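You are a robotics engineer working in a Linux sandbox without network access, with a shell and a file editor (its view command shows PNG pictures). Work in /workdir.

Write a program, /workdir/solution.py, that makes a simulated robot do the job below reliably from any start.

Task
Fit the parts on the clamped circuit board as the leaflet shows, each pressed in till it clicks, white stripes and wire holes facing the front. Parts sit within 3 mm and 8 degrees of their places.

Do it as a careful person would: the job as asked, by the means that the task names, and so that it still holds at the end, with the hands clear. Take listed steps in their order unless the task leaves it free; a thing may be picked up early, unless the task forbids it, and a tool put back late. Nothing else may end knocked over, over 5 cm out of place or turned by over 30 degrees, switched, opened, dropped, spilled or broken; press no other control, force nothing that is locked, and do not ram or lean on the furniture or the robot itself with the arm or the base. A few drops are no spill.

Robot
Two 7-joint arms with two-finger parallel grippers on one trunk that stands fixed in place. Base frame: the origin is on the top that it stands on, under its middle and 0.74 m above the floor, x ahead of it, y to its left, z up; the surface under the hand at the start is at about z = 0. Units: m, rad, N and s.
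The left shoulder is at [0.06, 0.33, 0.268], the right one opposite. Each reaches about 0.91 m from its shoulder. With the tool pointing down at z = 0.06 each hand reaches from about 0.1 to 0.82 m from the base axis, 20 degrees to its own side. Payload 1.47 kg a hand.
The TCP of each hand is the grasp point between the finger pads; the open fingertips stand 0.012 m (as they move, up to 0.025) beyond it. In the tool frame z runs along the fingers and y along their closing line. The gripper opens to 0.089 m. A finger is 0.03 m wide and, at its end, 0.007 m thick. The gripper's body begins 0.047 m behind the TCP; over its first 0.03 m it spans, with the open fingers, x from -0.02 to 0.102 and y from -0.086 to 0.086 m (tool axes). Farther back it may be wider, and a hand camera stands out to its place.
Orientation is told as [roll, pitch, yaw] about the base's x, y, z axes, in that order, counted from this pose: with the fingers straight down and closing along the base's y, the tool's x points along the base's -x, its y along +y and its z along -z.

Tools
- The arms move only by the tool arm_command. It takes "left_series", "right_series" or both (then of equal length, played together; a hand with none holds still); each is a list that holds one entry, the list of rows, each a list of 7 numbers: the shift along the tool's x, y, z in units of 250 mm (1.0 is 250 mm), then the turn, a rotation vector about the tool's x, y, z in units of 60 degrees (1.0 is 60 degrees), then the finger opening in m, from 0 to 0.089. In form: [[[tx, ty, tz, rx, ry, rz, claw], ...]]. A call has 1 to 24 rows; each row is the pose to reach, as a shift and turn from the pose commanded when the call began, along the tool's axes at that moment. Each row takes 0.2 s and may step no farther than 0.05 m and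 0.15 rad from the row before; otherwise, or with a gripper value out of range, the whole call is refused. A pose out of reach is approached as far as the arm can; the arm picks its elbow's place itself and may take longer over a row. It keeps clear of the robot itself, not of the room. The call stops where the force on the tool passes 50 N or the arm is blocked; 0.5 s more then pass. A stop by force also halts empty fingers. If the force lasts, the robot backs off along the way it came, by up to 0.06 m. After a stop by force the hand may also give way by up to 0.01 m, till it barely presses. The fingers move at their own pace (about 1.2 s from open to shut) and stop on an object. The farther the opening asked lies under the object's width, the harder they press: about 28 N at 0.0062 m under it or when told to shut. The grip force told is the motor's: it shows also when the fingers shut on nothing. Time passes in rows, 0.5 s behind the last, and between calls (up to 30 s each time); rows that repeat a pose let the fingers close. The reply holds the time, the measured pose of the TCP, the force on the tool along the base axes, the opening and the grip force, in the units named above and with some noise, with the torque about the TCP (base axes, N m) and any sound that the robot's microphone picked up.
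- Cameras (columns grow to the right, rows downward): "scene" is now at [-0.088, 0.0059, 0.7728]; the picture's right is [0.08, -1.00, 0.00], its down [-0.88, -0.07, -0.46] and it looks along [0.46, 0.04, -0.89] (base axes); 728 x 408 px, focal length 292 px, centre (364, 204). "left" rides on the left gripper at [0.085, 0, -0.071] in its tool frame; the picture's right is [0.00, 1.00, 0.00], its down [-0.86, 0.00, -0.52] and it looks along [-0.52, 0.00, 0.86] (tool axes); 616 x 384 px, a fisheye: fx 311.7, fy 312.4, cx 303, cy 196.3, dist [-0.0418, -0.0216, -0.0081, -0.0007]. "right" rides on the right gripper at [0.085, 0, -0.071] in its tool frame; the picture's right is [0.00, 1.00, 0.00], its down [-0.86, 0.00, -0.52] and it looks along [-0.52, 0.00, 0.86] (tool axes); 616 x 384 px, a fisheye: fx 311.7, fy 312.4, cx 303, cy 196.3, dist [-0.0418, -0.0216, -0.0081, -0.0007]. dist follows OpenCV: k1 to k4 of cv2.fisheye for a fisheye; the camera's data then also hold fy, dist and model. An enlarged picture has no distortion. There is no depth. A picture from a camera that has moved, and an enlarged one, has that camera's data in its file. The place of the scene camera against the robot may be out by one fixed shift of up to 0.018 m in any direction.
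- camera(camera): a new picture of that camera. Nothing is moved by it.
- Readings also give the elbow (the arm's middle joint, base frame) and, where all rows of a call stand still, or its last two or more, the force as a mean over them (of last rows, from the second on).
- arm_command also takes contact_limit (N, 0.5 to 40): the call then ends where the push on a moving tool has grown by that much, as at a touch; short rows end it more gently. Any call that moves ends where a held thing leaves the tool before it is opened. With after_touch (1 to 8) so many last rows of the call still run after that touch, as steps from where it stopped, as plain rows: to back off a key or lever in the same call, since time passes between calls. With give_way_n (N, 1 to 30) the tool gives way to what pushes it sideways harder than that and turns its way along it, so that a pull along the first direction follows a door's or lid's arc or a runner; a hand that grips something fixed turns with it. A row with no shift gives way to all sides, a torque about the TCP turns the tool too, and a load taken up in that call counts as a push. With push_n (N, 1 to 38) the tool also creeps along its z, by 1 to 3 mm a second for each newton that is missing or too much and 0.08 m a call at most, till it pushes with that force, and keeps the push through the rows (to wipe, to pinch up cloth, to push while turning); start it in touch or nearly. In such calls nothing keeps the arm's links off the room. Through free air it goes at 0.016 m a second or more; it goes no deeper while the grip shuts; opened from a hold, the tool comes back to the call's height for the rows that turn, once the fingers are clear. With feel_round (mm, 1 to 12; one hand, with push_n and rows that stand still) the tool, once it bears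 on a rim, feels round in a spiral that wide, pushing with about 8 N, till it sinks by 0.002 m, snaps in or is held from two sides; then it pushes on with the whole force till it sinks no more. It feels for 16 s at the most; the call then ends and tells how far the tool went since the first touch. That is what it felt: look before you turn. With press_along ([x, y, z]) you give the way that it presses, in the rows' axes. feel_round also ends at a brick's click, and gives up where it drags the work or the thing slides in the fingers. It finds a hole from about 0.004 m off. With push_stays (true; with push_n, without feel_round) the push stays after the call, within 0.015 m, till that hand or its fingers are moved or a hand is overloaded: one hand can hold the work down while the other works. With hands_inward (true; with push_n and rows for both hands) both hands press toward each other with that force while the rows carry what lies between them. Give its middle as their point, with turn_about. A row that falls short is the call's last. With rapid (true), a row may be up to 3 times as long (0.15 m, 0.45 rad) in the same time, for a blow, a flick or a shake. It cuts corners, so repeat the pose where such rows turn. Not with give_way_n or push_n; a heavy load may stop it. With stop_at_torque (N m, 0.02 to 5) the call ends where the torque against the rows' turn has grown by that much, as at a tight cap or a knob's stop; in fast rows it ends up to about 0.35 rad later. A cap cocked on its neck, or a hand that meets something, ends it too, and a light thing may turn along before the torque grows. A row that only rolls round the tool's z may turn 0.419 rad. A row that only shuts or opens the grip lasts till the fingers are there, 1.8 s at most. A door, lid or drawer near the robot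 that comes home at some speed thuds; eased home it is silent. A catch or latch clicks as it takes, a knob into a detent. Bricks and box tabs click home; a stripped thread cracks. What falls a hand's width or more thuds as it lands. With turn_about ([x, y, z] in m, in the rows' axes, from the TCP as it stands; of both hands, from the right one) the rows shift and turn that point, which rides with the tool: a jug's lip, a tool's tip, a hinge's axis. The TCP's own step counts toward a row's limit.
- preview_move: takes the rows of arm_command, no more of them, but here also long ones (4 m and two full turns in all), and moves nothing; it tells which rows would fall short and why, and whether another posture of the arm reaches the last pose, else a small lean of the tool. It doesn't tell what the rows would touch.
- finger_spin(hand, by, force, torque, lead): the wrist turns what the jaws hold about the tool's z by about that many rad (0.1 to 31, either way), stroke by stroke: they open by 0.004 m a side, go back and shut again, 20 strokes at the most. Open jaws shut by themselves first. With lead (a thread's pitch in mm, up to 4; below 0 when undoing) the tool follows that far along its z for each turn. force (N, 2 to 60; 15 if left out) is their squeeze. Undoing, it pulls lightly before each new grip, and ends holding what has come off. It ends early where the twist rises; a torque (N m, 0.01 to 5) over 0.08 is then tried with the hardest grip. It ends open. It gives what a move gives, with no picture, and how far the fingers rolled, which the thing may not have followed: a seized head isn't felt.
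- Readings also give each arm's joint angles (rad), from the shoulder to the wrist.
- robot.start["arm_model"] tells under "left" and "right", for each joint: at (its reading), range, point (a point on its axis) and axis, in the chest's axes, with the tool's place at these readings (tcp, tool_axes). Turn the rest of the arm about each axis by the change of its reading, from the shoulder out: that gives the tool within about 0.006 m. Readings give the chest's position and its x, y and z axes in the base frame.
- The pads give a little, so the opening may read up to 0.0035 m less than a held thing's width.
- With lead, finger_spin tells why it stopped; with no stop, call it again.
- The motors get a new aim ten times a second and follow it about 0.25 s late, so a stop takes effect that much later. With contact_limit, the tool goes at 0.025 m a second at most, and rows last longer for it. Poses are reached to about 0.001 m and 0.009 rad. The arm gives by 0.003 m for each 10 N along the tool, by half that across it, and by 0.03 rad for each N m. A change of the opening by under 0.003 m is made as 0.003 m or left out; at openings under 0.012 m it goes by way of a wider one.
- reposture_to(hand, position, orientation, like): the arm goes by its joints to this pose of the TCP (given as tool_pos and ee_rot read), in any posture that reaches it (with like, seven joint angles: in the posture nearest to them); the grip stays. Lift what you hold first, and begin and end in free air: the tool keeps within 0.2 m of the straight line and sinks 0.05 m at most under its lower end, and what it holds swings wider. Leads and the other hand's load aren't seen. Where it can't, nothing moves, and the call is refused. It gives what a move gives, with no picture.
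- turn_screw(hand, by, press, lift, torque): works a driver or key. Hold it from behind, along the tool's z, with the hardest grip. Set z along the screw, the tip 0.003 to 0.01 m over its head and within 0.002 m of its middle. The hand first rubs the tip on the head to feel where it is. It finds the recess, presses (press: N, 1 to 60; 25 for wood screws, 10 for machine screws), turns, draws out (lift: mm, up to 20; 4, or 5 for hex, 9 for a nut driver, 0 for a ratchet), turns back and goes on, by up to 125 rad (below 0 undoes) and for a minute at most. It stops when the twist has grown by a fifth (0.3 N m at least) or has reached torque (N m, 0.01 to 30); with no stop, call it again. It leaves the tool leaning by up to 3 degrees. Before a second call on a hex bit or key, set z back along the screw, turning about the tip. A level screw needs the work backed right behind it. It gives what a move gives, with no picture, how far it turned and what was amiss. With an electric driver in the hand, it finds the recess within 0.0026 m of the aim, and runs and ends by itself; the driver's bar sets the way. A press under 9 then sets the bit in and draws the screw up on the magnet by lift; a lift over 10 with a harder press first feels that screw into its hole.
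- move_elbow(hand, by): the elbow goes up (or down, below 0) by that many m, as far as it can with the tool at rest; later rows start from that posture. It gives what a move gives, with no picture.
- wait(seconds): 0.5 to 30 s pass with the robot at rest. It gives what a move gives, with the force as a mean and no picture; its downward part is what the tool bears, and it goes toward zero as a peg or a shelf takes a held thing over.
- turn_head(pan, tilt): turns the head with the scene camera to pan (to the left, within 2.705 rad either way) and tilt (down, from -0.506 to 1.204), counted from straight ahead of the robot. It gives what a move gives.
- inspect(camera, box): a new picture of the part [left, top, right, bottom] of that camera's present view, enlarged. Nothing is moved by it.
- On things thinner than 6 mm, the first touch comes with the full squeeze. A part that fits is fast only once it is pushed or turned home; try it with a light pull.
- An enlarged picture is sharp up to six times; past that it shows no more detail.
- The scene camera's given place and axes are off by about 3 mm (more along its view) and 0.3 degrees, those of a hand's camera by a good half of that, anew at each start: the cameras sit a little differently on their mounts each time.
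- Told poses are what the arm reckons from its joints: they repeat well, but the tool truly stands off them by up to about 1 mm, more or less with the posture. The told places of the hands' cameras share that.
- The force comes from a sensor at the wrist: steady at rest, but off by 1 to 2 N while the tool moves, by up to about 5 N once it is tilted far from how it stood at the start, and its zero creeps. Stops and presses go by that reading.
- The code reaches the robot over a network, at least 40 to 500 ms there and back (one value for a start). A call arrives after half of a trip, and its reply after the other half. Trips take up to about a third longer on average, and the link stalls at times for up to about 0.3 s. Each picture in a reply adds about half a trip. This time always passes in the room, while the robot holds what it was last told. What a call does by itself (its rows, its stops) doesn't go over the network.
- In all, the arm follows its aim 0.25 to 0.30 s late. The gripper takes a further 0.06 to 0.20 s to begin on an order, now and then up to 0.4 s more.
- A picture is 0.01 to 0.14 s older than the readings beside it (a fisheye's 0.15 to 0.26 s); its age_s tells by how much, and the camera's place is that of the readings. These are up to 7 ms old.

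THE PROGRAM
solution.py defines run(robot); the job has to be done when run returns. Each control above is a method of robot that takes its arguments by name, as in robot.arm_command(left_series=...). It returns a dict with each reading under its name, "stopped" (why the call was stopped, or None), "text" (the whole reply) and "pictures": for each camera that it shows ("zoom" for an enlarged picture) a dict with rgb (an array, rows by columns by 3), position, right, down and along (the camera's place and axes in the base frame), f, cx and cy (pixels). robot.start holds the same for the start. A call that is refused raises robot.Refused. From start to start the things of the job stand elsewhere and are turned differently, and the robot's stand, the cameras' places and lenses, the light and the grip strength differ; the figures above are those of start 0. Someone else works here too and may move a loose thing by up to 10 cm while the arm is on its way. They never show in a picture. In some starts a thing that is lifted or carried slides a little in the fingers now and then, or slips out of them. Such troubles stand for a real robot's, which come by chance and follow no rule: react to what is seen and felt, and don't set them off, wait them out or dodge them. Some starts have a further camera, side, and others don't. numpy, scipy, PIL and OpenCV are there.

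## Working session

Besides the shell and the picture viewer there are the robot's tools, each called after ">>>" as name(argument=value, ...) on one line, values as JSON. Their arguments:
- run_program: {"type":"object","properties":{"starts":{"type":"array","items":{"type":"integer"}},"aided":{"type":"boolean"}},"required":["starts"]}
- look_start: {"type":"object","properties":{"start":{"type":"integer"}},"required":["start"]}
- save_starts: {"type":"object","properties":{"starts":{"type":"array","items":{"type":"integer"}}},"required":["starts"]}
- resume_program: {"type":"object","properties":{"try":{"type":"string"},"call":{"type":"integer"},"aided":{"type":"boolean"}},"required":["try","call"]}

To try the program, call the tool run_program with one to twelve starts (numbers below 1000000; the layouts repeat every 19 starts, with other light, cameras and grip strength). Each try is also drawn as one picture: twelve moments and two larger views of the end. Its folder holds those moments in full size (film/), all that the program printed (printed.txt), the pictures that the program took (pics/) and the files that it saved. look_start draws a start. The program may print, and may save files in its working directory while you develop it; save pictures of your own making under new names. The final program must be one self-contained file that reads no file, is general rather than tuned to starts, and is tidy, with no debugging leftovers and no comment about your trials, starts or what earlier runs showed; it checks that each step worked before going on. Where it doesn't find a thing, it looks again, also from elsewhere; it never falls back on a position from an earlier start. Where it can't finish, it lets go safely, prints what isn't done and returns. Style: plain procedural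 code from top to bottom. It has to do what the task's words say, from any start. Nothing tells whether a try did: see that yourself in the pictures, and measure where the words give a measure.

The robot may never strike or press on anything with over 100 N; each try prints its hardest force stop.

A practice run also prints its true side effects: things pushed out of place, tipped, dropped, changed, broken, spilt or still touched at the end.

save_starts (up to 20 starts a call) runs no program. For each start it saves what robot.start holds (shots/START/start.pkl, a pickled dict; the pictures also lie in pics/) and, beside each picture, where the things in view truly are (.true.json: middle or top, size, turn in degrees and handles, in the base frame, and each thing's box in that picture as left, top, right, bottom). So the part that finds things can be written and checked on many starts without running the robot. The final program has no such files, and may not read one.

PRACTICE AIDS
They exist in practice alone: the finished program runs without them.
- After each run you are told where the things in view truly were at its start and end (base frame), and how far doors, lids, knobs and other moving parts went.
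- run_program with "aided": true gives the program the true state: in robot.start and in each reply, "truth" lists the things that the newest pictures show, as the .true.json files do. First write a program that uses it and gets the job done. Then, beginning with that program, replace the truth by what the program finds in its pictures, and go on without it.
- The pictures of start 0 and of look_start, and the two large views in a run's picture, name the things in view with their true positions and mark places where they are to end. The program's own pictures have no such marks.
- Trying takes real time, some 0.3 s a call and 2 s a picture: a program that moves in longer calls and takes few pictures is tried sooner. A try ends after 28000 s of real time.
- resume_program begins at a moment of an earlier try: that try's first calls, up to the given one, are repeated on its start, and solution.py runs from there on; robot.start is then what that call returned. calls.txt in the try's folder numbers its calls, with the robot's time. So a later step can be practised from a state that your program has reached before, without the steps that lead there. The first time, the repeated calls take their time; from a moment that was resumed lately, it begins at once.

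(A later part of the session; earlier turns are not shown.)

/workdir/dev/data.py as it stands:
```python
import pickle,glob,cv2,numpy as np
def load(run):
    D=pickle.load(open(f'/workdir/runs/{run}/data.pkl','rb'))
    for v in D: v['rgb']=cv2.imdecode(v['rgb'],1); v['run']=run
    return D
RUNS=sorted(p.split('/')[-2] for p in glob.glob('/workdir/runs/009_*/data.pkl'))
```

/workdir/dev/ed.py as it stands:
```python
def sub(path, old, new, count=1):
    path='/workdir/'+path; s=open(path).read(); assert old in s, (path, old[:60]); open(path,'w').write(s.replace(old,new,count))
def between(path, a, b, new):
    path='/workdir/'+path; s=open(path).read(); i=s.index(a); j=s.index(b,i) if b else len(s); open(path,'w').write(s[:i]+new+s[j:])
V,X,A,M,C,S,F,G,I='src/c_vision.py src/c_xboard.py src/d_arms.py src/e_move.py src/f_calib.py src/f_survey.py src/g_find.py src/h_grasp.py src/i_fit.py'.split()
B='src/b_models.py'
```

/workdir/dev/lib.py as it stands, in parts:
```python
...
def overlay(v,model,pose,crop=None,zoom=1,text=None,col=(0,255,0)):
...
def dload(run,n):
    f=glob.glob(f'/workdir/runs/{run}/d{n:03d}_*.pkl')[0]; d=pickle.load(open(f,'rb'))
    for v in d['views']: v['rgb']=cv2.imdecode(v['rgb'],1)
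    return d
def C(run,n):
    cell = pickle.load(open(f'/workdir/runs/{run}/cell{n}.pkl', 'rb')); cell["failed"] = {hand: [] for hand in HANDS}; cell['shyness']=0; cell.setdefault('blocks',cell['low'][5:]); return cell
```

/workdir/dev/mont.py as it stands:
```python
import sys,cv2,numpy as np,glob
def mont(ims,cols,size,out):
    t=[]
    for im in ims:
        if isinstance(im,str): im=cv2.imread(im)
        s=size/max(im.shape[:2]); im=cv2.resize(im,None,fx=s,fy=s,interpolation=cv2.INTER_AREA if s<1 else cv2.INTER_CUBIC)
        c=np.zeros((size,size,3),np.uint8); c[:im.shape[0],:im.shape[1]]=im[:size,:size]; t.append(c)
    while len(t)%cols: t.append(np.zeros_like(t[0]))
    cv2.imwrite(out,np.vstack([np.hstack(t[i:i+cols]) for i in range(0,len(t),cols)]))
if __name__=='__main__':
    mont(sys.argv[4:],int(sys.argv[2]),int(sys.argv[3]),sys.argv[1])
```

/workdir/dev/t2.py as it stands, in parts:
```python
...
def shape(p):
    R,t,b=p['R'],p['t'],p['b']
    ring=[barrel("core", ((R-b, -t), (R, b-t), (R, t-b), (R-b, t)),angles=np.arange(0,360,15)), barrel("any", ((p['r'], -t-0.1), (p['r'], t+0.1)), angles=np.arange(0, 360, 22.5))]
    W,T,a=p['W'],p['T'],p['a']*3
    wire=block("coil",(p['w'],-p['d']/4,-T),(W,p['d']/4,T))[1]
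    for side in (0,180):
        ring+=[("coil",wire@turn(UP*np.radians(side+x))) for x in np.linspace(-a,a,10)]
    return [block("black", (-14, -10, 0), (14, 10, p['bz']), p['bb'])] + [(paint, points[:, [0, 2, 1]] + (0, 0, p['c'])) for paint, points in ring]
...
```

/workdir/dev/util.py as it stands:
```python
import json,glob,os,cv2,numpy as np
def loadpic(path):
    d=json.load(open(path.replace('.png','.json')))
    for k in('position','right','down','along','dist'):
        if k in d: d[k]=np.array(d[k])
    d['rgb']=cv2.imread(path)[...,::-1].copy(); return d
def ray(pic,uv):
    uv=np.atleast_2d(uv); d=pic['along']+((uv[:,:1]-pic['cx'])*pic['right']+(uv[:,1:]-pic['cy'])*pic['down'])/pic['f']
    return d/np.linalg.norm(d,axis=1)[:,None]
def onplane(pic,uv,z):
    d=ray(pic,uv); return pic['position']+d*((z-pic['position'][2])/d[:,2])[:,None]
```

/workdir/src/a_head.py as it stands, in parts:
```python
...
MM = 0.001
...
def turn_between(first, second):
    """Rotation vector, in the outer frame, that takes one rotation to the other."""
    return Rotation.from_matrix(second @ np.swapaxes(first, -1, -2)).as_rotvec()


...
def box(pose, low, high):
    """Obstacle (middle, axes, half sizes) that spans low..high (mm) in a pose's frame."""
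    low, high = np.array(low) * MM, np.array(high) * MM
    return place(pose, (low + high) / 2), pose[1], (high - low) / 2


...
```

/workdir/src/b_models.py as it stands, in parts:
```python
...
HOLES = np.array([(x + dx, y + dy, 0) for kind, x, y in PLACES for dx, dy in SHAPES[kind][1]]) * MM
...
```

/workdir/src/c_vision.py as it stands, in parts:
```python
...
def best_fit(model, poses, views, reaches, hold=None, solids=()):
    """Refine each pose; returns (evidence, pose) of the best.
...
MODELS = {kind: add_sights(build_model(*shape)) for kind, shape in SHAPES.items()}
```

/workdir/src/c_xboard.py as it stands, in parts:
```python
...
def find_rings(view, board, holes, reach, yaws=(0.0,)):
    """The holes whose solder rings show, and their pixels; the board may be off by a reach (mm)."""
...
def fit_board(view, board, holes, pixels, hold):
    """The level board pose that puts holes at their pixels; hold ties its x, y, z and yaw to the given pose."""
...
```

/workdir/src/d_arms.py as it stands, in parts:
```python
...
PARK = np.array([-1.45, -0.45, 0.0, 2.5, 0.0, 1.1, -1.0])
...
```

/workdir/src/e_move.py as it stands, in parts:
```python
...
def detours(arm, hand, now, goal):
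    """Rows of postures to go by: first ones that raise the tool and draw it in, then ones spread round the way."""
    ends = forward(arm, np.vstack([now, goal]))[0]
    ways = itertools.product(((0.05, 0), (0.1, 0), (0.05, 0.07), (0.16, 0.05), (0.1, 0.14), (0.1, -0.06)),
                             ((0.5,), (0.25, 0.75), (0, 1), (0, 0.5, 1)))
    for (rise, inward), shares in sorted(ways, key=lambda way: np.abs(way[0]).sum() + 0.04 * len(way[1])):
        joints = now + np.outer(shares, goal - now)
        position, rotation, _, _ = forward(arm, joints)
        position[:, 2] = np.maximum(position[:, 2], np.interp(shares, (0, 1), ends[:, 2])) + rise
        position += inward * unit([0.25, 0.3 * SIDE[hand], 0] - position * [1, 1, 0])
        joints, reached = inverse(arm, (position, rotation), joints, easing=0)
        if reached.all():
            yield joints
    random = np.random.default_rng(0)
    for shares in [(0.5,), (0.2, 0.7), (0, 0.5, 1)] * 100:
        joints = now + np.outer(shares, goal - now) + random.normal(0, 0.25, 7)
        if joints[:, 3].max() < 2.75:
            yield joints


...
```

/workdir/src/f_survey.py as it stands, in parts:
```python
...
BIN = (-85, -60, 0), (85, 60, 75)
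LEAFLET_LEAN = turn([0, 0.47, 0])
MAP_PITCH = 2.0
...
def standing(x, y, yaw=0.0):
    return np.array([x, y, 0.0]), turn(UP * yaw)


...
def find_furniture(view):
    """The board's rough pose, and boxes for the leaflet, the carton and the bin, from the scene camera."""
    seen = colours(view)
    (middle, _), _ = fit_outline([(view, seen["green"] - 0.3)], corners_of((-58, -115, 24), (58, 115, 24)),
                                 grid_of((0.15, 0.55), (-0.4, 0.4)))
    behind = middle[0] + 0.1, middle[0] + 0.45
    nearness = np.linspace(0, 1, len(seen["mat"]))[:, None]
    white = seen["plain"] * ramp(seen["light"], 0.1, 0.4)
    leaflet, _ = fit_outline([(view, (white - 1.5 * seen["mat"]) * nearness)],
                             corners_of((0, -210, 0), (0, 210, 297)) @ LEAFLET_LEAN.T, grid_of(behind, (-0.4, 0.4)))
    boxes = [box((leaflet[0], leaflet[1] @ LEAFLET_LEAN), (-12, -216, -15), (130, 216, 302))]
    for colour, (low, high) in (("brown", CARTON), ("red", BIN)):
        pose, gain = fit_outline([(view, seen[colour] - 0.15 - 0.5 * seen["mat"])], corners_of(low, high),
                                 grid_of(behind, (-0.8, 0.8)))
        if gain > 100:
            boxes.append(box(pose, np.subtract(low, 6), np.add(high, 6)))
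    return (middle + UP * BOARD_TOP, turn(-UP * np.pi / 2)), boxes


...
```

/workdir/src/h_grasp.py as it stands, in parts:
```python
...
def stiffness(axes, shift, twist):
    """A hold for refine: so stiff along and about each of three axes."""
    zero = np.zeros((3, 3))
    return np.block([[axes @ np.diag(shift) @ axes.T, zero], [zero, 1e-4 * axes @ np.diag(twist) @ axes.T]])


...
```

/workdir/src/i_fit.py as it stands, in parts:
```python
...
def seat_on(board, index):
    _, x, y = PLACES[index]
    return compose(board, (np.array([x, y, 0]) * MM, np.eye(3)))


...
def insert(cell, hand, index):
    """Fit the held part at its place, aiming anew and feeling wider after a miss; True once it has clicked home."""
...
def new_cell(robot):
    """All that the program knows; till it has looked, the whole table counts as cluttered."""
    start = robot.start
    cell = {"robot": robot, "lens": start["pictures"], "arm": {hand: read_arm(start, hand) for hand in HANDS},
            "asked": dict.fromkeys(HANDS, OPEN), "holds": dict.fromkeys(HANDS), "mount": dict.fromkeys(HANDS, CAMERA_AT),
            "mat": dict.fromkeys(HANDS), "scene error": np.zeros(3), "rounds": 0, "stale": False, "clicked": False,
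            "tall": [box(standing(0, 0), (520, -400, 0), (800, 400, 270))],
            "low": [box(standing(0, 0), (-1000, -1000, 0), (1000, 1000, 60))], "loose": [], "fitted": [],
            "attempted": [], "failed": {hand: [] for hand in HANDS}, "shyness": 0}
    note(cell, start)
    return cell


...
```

```bash
cd /workdir; cat > /tmp/e1.py <<'EOF'
import sys
sys.path.insert(0,'dev')
from ed import *
sub('src/f_survey.py','''    """The board's rough pose, and boxes for the leaflet, the carton and the bin, from the scene camera."""''',
'''    """The board's rough pose, and boxes for the leaflet, the bench's back, the carton and the bin, from the scene camera."""''')
sub('src/f_survey.py','''    boxes = [box((leaflet[0], leaflet[1] @ LEAFLET_LEAN), (-12, -216, -15), (130, 216, 302))]
''','''    boxes = [box((leaflet[0], leaflet[1] @ LEAFLET_LEAN), (-12, -216, -15), (130, 216, 302)),
             box(standing(middle[0], 0), *BENCH_BACK)]
''')
sub('src/f_survey.py','''LEAFLET_LEAN = ''','''BENCH_BACK = (425, -2000, 0), (600, 2000, 1200)
LEAFLET_LEAN = ''')
sub('src/i_fit.py','''            "tall": [box(standing(0, 0), (520, -400, 0), (800, 400, 270))],
''','''            "tall": [box(standing(0, 0), (520, -400, 0), (800, 400, 270)), box(standing(0.265, 0), *BENCH_BACK)],
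''')
sub('src/e_move.py','''    """Rows of postures to go by: first ones that raise the tool and draw it in, then ones spread round the way."""''',
'''    """Rows of postures to go by: ones that raise the tool and draw it in, folded ones, then ones spread round the way."""''')
sub('src/e_move.py','''    random = np.random.default_rng(0)
''','''    folded = np.tile(PARK, (3, 1))
    folded[:, [0, 6]] = np.linspace(now, goal, 3)[:, [0, 6]]
    yield folded
    random = np.random.default_rng(0)
''')
EOF
python /tmp/e1.py; cat dev/lib.py | head -60; grep -n "swing\|no path\|no way" runs/057_start138/log.txt | head -80
```

```text
import sys,time,pickle,glob
sys.path.insert(0,'/workdir/dev')
for _f in sorted(glob.glob('/workdir/src/[a-y]*.py')): exec(compile(open(_f).read(),_f,'exec'))
from data import *
from mont import mont
np.set_printoptions(precision=3,suppress=True,linewidth=200)
def debug(*a,**k): pass
def kind_of(t): return t['name'].replace('power ','')
def overlay(v,model,pose,crop=None,zoom=1,text=None,col=(0,255,0)):
    im=np.clip((v['rgb'][...,::-1]/255.)**0.8*255,0,255).astype(np.uint8)
    im=cv2.resize(im,None,fx=zoom,fy=zoom,interpolation=cv2.INTER_CUBIC)
    p,d,w=visible_edges(model,place(invert(pose),v['at']))
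    for q in project(v,place(pose,p)): cv2.circle(im,tuple((((q+.5)*zoom-.5)*16).astype(int).tolist()),16,col,-1,cv2.LINE_AA,4)
    if crop:
        c=project(v,place(pose,model['middle']))*zoom; h=int(crop*MM*v['f']/np.linalg.norm(pose[0]-v['at'])*zoom)
        im=cv2.getRectSubPix(im,(2*h,2*h),(float(round(c[0])),float(round(c[1]))))
    if text: cv2.putText(im,text,(4,int(im.shape[0]*.09)),0,im.shape[0]/400,(0,255,255),max(1,im.shape[0]//200))
    return im
def groups(runs=None):
    G={}
    for r in runs or RUNS:
        for v in load(r):
            if v['tag']=='part': G.setdefault((r,v['truth']['name'],tuple(v['truth']['centre'])),[]).append(v)
    return list(G.values())
from util import loadpic
def picview(path):
    p=loadpic(path); v=as_view({'mount':{'x':np.zeros(3)}},'x',p); v['path']=path; return v
def dload(run,n):
    f=glob.glob(f'/workdir/runs/{run}/d{n:03d}_*.pkl')[0]; d=pickle.load(open(f,'rb'))
    for v in d['views']: v['rgb']=cv2.imdecode(v['rgb'],1)
    return d
def C(run,n):
    cell = pickle.load(open(f'/workdir/runs/{run}/cell{n}.pkl', 'rb')); cell["failed"] = {hand: [] for hand in HANDS}; cell['shyness']=0; cell.setdefault('blocks',cell['low'][5:]); return cell
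101:182 swing left [ 0.692 -0.014  0.548] [ 0.422  0.348  0.165  1.11  -0.329  0.81   0.257] 282.0 stopped (left hand): the force on the tool passed its limit at 50 N (the readings are from after the stop); the commanded pose is now the measured one
102:182 no way left [-0.15   0.016  0.178  1.497 -0.333  0.728 -0.04 ] [ 1.205  1.22   0.15   0.552 -0.036  1.541  0.604]
224:443 swing left [0.722 0.038 0.562] [ 0.404  0.307  0.057  1.199 -0.3    0.65  -0.994] 707.2 stopped (left hand): the force on the tool passed its limit at 103 N (the readings are from after the stop); the commanded pose is now the measured one
225:443 no way left [-0.086  0.021  0.127  1.555 -0.335  0.529 -0.901] [ 1.181  1.161 -0.003  0.681  0.003  1.312 -1.181]
```

```bash
cd /workdir; sed -n 1,400p runs/057_start144/log.txt | grep -n "=====" ; awk '$1>=405 && $1<=440' runs/057_start144/log.txt | cut -c1-220
```

```text
16:32 ===== 0 mains terminal t 51.9 wall 37
61:112 ===== 1 output terminal t 197.0 wall 141
95:170 ===== 2 dimming module t 306.2 wall 218
134:228 ===== 3 film capacitor t 404.4 wall 290
206:370 ===== 4 output capacitor t 722.1 wall 592
242:427 ===== 5 output capacitor t 822.1 wall 660
334:604 ===== 6 ring choke t 1124.8 wall 868
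383:692 ===== 7 transistor cooler t 1273.6 wall 979
407 slipped 33 38
407 skewed 33 33
407 rolled 36 36
407 in hand d028 right 33.0 [-0.2  0.2  0.7] [0.  0.1 0. ]
407 aim 3 [-0.682 -0.092 -0.   ]
409 step [-0.  -0.3  8.1] [0.1 0.2 8.3] [-0.2  0.3 -0.2] False
410 step [-0.1 -0.4  6.1] [0.  0.3 6.1] [-0.2  0.3 -0.2] False
411 step [-0.1 -0.7  4.1] [0.3 0.5 5.6] [-1.4  0.   3.4] False
412 depth output capacitor -0.3587505604943173
414 hop 0 [-0.6  0.3 10.7]
415 step [-0.2  0.1  8.7] [-0.7  0.1  8.5] [ 0.  -0.3  0.1] False
416 step [0.2 0.1 6.7] [0.  0.1 7.4] [-2.6 -0.7  3.8] False
417 step [-0.9 -0.2  4.7] [-0.2  0.1  7.4] [-1.9  0.2  6.6] False
418 step [-1.9 -0.3  2.7] [-0.3 -0.1  6.2] [-2.2  0.1  8.4] False
419 step [-2.9 -0.5  0.7] [-0.1 -0.1  5.4] [-2.2 -0.5 10.4] False
420 step [-3.9 -0.7 -1.3] [-0.2  0.1  5.4] [-1.5 -1.7 15.4] False
421 step [-4.8 -1.2 -3.3] [-0.2  0.1  5.3] [-2.1 -0.7 18. ] False
422 step [-5.8 -1.5 -5.3] [-0.3  0.1  5.3] [-2.  -1.5 22.1] False
423 step [-6.8 -1.9 -7.3] [-0.9  0.4  4.7] [-0.9  0.  22.7] False
424 step [-7.6 -2.  -9.3] [-1.1  0.4 -0.6] [ 4.4  0.8 14. ] True
427 ===== 5 output capacitor t 822.1 wall 660
434 fits {'output capacitor': 72}
434 examine d029 output capacitor [ 0.398 -0.289  0.021] -> output capacitor 72 [ 0.4   -0.292  0.015] tilt 91
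434 plan output capacitor {'merit': np.float64(0.48687242457114455), 'tips': array([ 0.399, -0.304,  0.013]), 'width': np.float64(0.0313), 'opening': np.float64(0.0453), 'role': 'anyhow', 'hand': 'right'}
438 last look d030 right 72.0 [-0.2 -0.3 -0. ] [ 0.  -0.  -0.5]
440 close in None [ 0.3 -0.3  0.3]
```

```bash
cd /workdir; awk '$1>=370 && $1<=407' runs/057_start144/log.txt | cut -c1-220; grep -n "PLACES" -A14 src/a_head.py src/b_models.py | head -50; python - <<'EOF'
import cv2,numpy as np
ims=[cv2.imread(f'/workdir/runs/057_start144/{n}') for n in ['d027_inhand.jpg','d028_inhand.jpg','pics/991_zoom.png','pics/994_zoom.png','pics/998_zoom.png']]
ims=[cv2.resize(i,(int(i.shape[1]*500/i.shape[0]),500)) for i in ims if i is not None]
print([i.shape for i in ims])
a=np.hstack(ims[:2]); b=np.hstack(ims[2:])
w=max(a.shape[1],b.shape[1]); pad=lambda x: np.pad(x,((0,0),(0,w-x.shape[1]),(0,0)))
cv2.imwrite('/workdir/pics/m.png',np.vstack([pad(a),pad(b)]))
EOF
```

```text
370 ===== 4 output capacitor t 722.1 wall 592
377 fits {'output capacitor': 69}
377 examine d025 output capacitor [ 0.249 -0.308  0.012] -> output capacitor 69 [ 0.248 -0.31   0.008] tilt 91
377 plan output capacitor {'merit': np.float64(1.8931066048907512), 'tips': array([ 0.24 , -0.324,  0.005]), 'width': np.float64(0.016074598893296287), 'opening': np.float64(0.030074598893296285), 'role': 'foot', 'hand':
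384 last look d026 left 75.0 [-0.4  0.6 -0. ] [ 0.  -0.   0.1]
386 close in None [ 0.1 -0.1  0.3]
387 grip left output capacitor 0.0161 0.016 27.8
388 load [[ 0.1  -0.1  -0.6 ]
395 slipped 17 17
395 skewed 17 21
395 rolled 21 12
395 in hand d027 left 17.0 [0.  0.2 0.1] [2.1 0.3 0. ]
395 taking [-42.992   0.     16.208] 0.016117498529163166 52.0
397 close in None [-0.3  0.2 -0.1]
398 grip right output capacitor 0.0161 0.016 28.0
407 slipped 33 38
407 skewed 33 33
407 rolled 36 36
407 in hand d028 right 33.0 [-0.2  0.2  0.7] [0.  0.1 0. ]
407 aim 3 [-0.682 -0.092 -0.   ]
src/b_models.py:83:PLACES = [("mains terminal", -92, -34), ("output terminal", 96, -34), ("dimming module", -46, -30),
src/b_models.py-84-          ("film capacitor", -92, 28), ("output capacitor", 96, 40), ("output capacitor", 96, 4),
src/b_models.py-85-          ("ring choke", -46, 28), ("transistor cooler", 47, -34), ("transformer", 47, 26),
src/b_models.py-86-          ("bulk capacitor", -2, 30), ("bulk capacitor", -2, -28)]
src/b_models.py:87:HOLES = np.array([(x + dx, y + dy, 0) for kind, x, y in PLACES for dx, dy in SHAPES[kind][1]]) * MM
src/b_models.py-88-BOARD_TOP = 0.024
src/b_models.py-89-PIN_LENGTH = 6.0
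src/b_models.py-90-PAINTS = ["orange", "yellow", "blue", "coil", "core", "black", "grey", "white", "metal", "pin", "hole", "ink", "blank", "any"]
src/b_models.py-91-EDGE_WEIGHTS = {"pin": 1.8, "metal": 0.4, "coil": 0.5, "hole": 1.5, "ink": 0.0, "blank": 0.0}
src/b_models.py-92-
src/b_models.py-93-
src/b_models.py-94-def sample_solid(paint, points):
src/b_models.py-95-    """Samples along the edges and over the faces of a convex solid, and its bounding planes."""
src/b_models.py-96-    hull = ConvexHull(points * MM)
src/b_models.py-97-    normals, edges, faces = hull.equations[:, :3], [], []
src/b_models.py-98-    random = np.random.default_rng(0)
src/b_models.py-99-    for face, (corners, neighbours) in enumerate(zip(hull.points[hull.simplices], hull.neighbors)):
src/b_models.py-100-        for k, other in enumerate(neighbours):
src/b_models.py-101-            if other > face and normals[face] @ normals[other] < 0.9999:
[(500, 500, 3), (500, 500, 3), (500, 500, 3), (500, 500, 3), (500, 500, 3)]
```

View /workdir/pics/m.png

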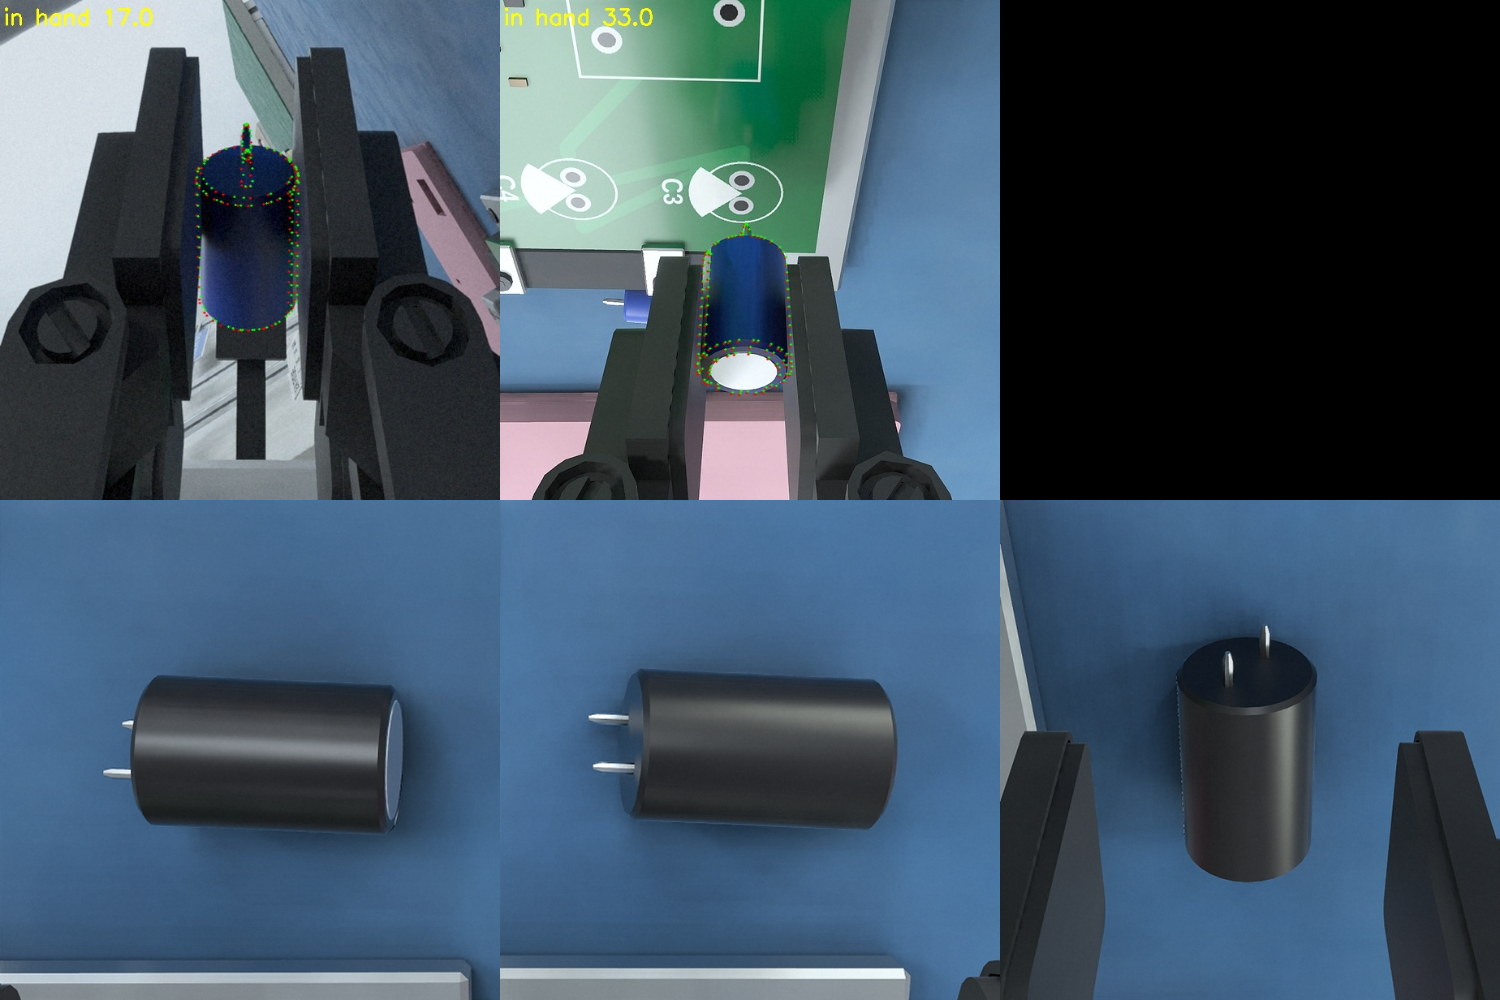

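```bash
cd /workdir; ls runs/057_start144/pics | grep png | sort -n | tr '\n' ' '; echo; tail -30 runs/057_start144/log.txt | cut -c1-200; ls runs/057_start144/ | tail -30 | tr '\n' ' '; ls runs/057_start144/film
```

```text
000_left.png 000_right.png 000_scene.png 010_scene.png 011_zoom.png 014_zoom.png 018_zoom.png 022_zoom.png 028_zoom.png 032_zoom.png 036_zoom.png 040_zoom.png 047_zoom.png 051_zoom.png 061_zoom.png 079_zoom.png 082_zoom.png 087_zoom.png 101_zoom.png 116_zoom.png 148_zoom.png 151_zoom.png 158_zoom.png 172_zoom.png 185_zoom.png 210_zoom.png 213_zoom.png 218_zoom.png 231_zoom.png 245_zoom.png 248_zoom.png 275_zoom.png 278_zoom.png 285_zoom.png 341_zoom.png 344_zoom.png 350_zoom.png 367_zoom.png 370_zoom.png 377_zoom.png 389_zoom.png 402_zoom.png 424_zoom.png 428_zoom.png 435_zoom.png 447_zoom.png 459_zoom.png 484_zoom.png 487_zoom.png 491_zoom.png 506_zoom.png 509_zoom.png 516_zoom.png 527_scene.png 528_zoom.png 532_zoom.png 535_zoom.png 538_zoom.png 545_zoom.png 548_zoom.png 551_zoom.png 554_zoom.png 557_zoom.png 562_zoom.png 574_scene.png 575_zoom.png 579_zoom.png 582_zoom.png 585_zoom.png 591_zoom.png 594_zoom.png 597_zoom.png 600_zoom.png 603_zoom.png 608_zoom.png 619_zoom.png 636_zoom.png 640_zoom.png 666_zoom.png 669_zoom.png 672_zoom.png 675_zoom.png 679_zoom.png 682_zoom.png 687_zoom.png 701_zoom.png 704_zoom.png 708_zoom.png 720_zoom.png 732_zoom.png 757_zoom.png 760_zoom.png 764_zoom.png 778_zoom.png 781_zoom.png 788_zoom.png 800_zoom.png 812_zoom.png 815_zoom.png 840_zoom.png 843_zoom.png 847_zoom.png 856_zoom.png 880_zoom.png 883_zoom.png 888_zoom.png 899_zoom.png 912_zoom.png 939_zoom.png 942_zoom.png 949_zoom.png 960_scene.png 961_zoom.png 965_zoom.png 968_zoom.png 971_zoom.png 976_zoom.png 979_zoom.png 982_zoom.png 985_zoom.png 988_zoom.png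 991_zoom.png 994_zoom.png 998_zoom.png 1008_zoom.png 1021_zoom.png 1044_zoom.png 1047_zoom.png 1053_zoom.png 1056_zoom.png 
955 slipped 82 88
955 skewed 82 85
955 rolled 88 75
955 in hand d071 left 82.0 [0.5 0.2 2.5] [-0.   1.9  0. ]
955 aim 1 [-0.596  0.578  0.   ]
957 step [ 0.  -0.   7.9] [-0.2  0.1  8.1] [-0.1  0.   0.6] False
958 step [ 0.1 -0.1  5.9] [ 0.1 -0.   5.7] [-0.5  0.1  0.6] False
959 step [ 0.  -0.   3.9] [ 0.2 -0.3  5.4] [-0.9  0.6  3.5] False
960 depth bulk capacitor -0.5537457411210565
962 hop 0 [-0.2 -0.3 10.7]
963 step [-0.1 -0.1  8.7] [-0.1 -0.2  8.5] [ 0.5 -0.1 -0.2] False
964 step [-0.   0.   6.7] [-0.4 -0.6  7. ] [-0.6 -0.1  1.7] False
965 step [-0.4  0.5  4.7] [-0.3  0.3  6.2] [-0.5 -0.5  2.6] False
966 step [-0.9  0.9  2.7] [-0.2  0.6  5.5] [-0.7 -0.1  4.1] False
967 step [-1.3  1.4  0.7] [-0.   0.8  5.3] [-0.1  0.5  6.1] False
968 step [-1.6  2.  -1.3] [-0.2  0.6  4.4] [-0.7 -0.1  8.5] False
969 step [-2.1  2.5 -3.3] [-0.   0.8  3.7] [ 0.3 -0.6  8.7] False
970 step [-2.4  2.9 -5.3] [-0.1  0.7  2.9] [-0.1 -0.4 11.4] False
971 step [-2.7  3.3 -7.3] [-0.4  0.7  0.4] [ 0.2 -1.5 10.7] True
981 closing mains terminal 49 [-0.82   0.617  0.109]
981 closing dimming module 26 [-0.63   0.812  0.314]
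981 closing film capacitor 48 [-0.981  0.238 -0.078]
981 closing ring choke 37 [-0.574  0.674  0.012]
981 closing bulk capacitor 49 [-1.141  0.674 -0.81 ]
981 closing bulk capacitor 28 [-0.504  1.271 -0.474]
990 closing output terminal 38 [-0.609 -0.144  0.089]
990 closing output capacitor -22 [-0.05   0.646 -0.066]
990 closing output capacitor 30 [-0.58  -0.631  0.07 ]
990 closing transistor cooler 49 [-0.57  -0.129 -0.16 ]
990 closing transformer 175 [-0.614 -0.295  0.207]
d060_examine.jpg d060_examine.pkl d061_lastlook.jpg d061_lastlook.pkl d062_inhand.jpg d062_inhand.pkl d063_inhand.jpg d063_inhand.pkl d064_examine.jpg d064_examine.pkl d065_lastlook.jpg d065_lastlook.pkl d066_map.jpg d067_examine.jpg d067_examine.pkl d068_examine.jpg d068_examine.pkl d069_lastlook.jpg d069_lastlook.pkl d070_inhand.jpg d070_inhand.pkl d071_inhand.jpg d071_inhand.pkl film film.png log.txt pics printed.txt solution.py trace.txt 00_0s.png
01_45s.png
02_103s.png
03_167s.png
04_263s.png
05_407s.png
06_660s.png
07_813s.png
08_957s.png
09_1151s.png
10_1493s.png
11_1796s.png
```

```bash
cd /workdir; python - <<'EOF'
import cv2,numpy as np
ims=[cv2.imread(f'/workdir/runs/057_start144/pics/{n}_zoom.png') for n in [1053,1056,636,640,812,815]]
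ims=[cv2.resize(i,(640,640)) for i in ims]
cv2.imwrite('/workdir/pics/m.png',np.vstack([np.hstack(ims[:3]),np.hstack(ims[3:])]))
EOF
```

```text
(no output)
```

View /workdir/pics/m.png

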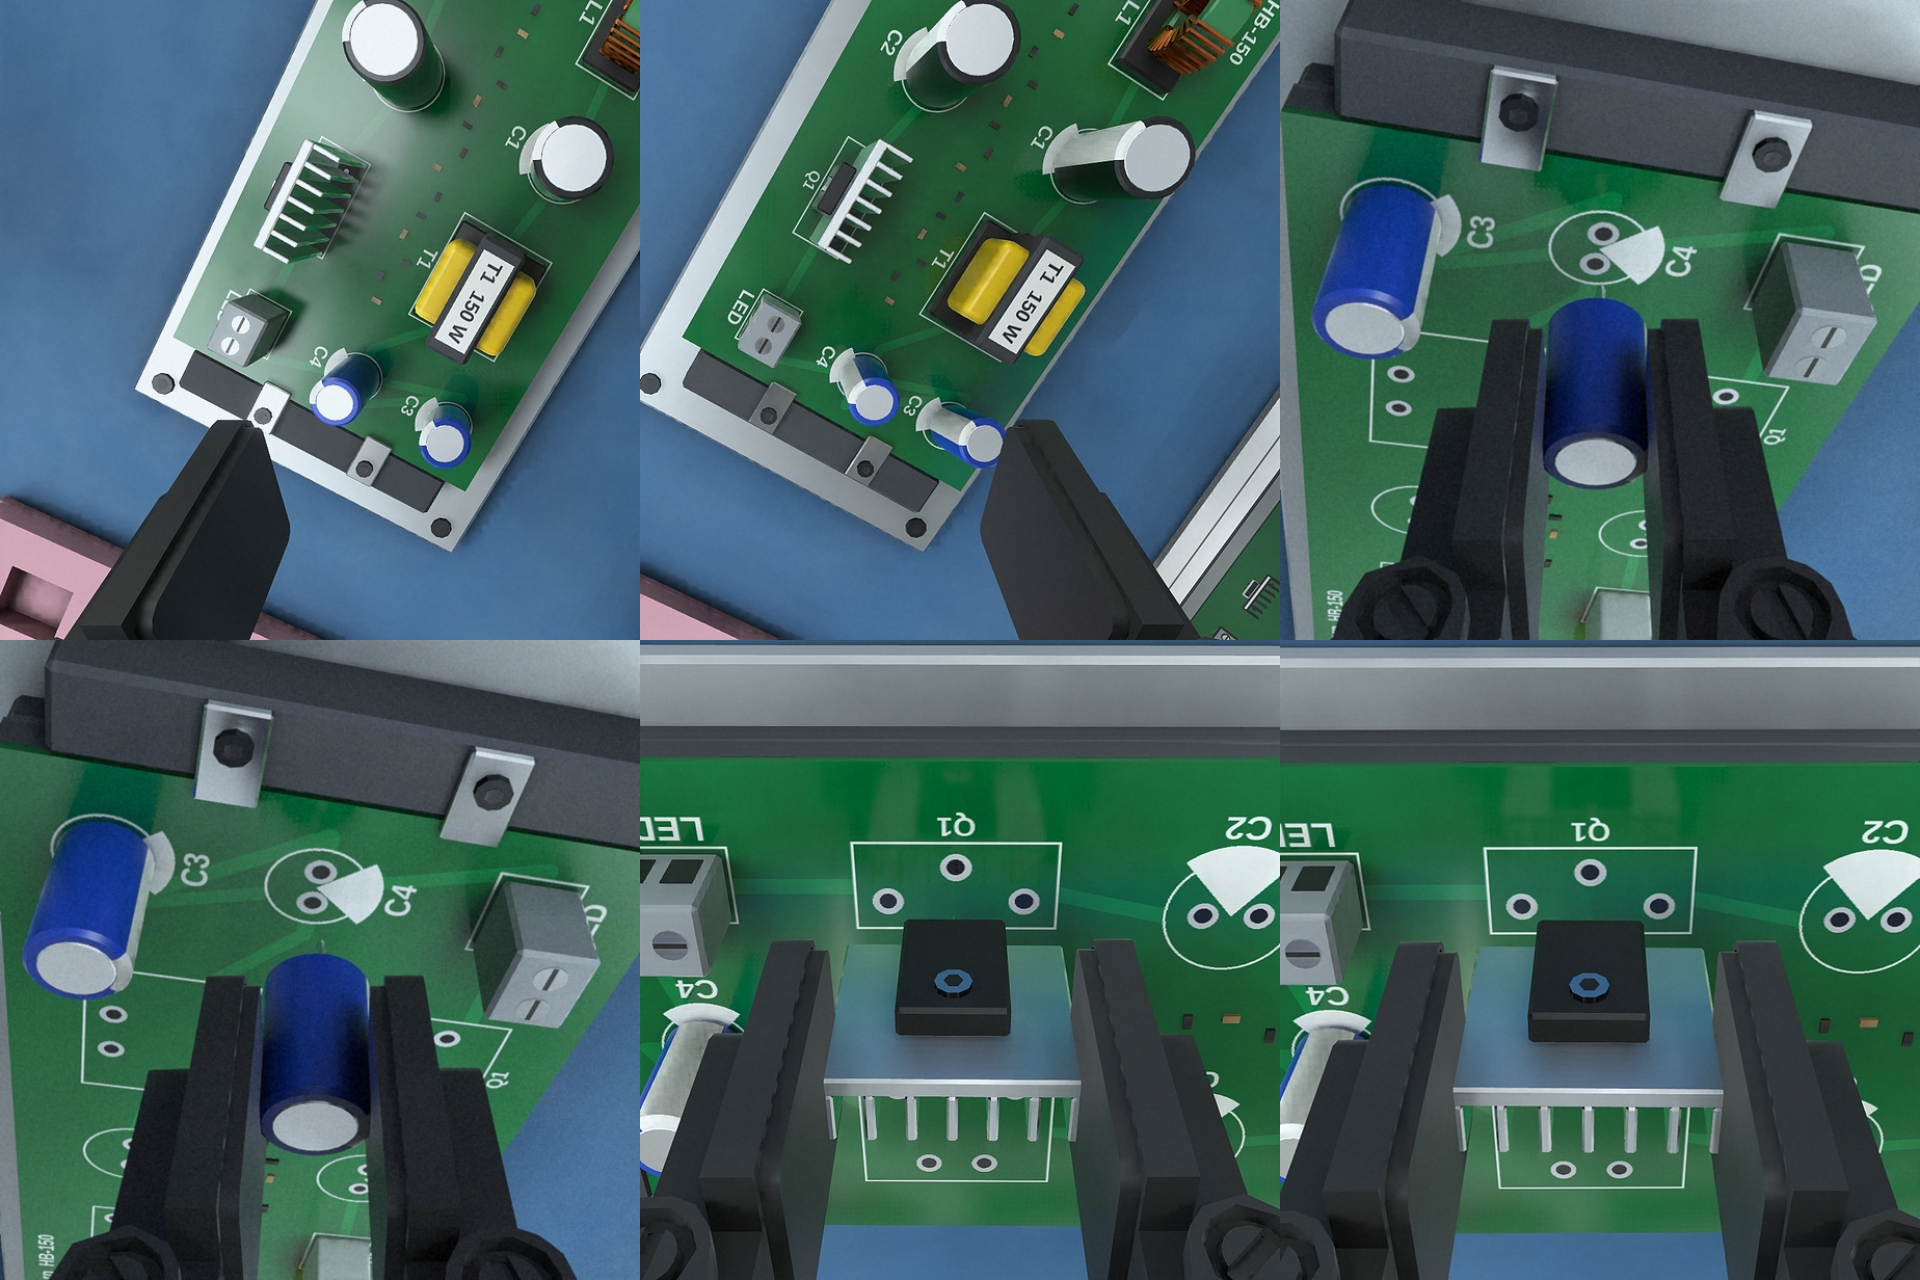

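```bash
cd /workdir/dev; export OMP_NUM_THREADS=1 OPENBLAS_NUM_THREADS=1; grep -n "d04[01]\|d039" ../runs/057_start144/log.txt | cut -c1-200; awk '$1>=575 && $1<=604' ../runs/057_start144/log.txt | cut -c1-200; cat > /tmp/t.py <<'EOF'
import sys; sys.path.insert(0,'/workdir/dev')
from lib import *
cell=C('057_start144',6)
seat=seat_on(cell['board'],4)
m=MODELS['output capacitor']
ims=[]
for n in (40,41):
    d=dload('057_start144',n); v=d['views'][0]
    b=cell['board']
    holes,pix=find_rings(v,b,HOLES,4); b2=fit_board(v,b,holes,pix,(0.05,0.05,10,3))[0]
    seat=seat_on(b2,4)
    for hold in (stiffness(np.eye(3),(3,3,3),(300,300,300)),stiffness(np.eye(3),(3,3,3),(1,1,300))):
        sc,p=best_fit(m,[seat],[v],(1.5,0.8,0.5),hold)
        print(n,len(holes),round(sc),(p[0]-seat[0])/MM,np.degrees(turn_between(seat[1],p[1])))
    ims.append(overlay(v,m,seat,crop=30,zoom=3))
cv2.imwrite('/workdir/pics/m.png',np.hstack([cv2.resize(i,(700,700)) for i in ims]))
EOF
python /tmp/t.py
```

```text
301:562 in hand d039 right 36.0 [-0.2  0.1 -0.1] [ 0.1 -0.2 -0. ]
310:579 in hand d040 left 51.0 [-3.4  0.1  5.5] [-0.   1.4  0. ]
315:582 in hand d041 left 49.0 [0.1 0.  0. ] [0.  0.3 0. ]
579 slipped 36 51
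579 skewed 51 47
579 rolled 52 43
579 in hand d040 left 51.0 [-3.4  0.1  5.5] [-0.   1.4  0. ]
579 aim 6 [-1.062  0.687  0.   ]
582 slipped 49 49
582 skewed 49 47
582 rolled 49 39
582 in hand d041 left 49.0 [0.1 0.  0. ] [0.  0.3 0. ]
582 aim 6 [-1.202  1.003  0.   ]
584 step [ 0.  -0.2  7.5] [ 0.3 -0.6  8.2] [0.  0.4 0.2] False
585 step [-0.1  0.2  5.5] [ 0.3 -1.   5.7] [0.2 0.2 0.5] False
586 step [-0.3  0.8  3.5] [0.6 0.3 3.8] [-0.3  0.7 -0.1] False
587 step [-0.6  0.6  1.5] [ 0.6 -0.7  3.3] [0.  0.  2.5] False
588 step [-0.9  1.1 -0.5] [ 0.5 -0.7  3.3] [0.5 0.8 5.3] False
589 depth output capacitor -2.7381230634169977
591 hop 0 [ 0.5  0.1 12.2]
592 step [ 0.2  0.  10.2] [-0.3  0.1  9.7] [-0.4 -0.2 -0.2] False
593 step [ 0.4 -0.   8.2] [-0.4  0.1  7.5] [-0.2  0.2 -0.1] False
594 step [ 0.6 -0.1  6.2] [-0.  -0.9  6.8] [-0.2  0.3  1.1] False
595 step [0.6 0.4 4.2] [ 0.1 -0.7  5.6] [-0.5 -1.   3. ] False
596 step [0.2 0.8 2.2] [ 0.1 -0.8  5.2] [-0.9  0.7  4.8] False
597 step [-0.2  1.4  0.2] [ 0.1 -1.1  4.8] [-0.9 -0.3  6.7] False
598 step [-0.7  1.9 -1.8] [ 0.1 -1.1  3.6] [-1.2  0.2  8.3] False
599 step [-1.2  2.4 -3.8] [-0.  -1.   3.1] [ 0.4 -2.   8.7] False
600 step [-1.5  2.6 -5.8] [-0.  -0.8  2.6] [-0.4 -0.5 11.5] False
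601 step [-1.8  3.  -7.8] [-0.1 -0.7 -0. ] [-0.4  0.5 10.9] True
604 ===== 6 ring choke t 1124.8 wall 868
40 6 53 [-0.164 -0.196 -0.245] [ 0.026 -0.003 -0.007]
40 6 54 [-0.052 -0.156 -0.204] [ 0.42  -0.385 -0.014]
41 6 51 [-0.157 -0.191 -0.231] [ 0.024 -0.007 -0.007]
41 6 52 [-0.043 -0.156 -0.194] [ 0.377 -0.399 -0.013]
```

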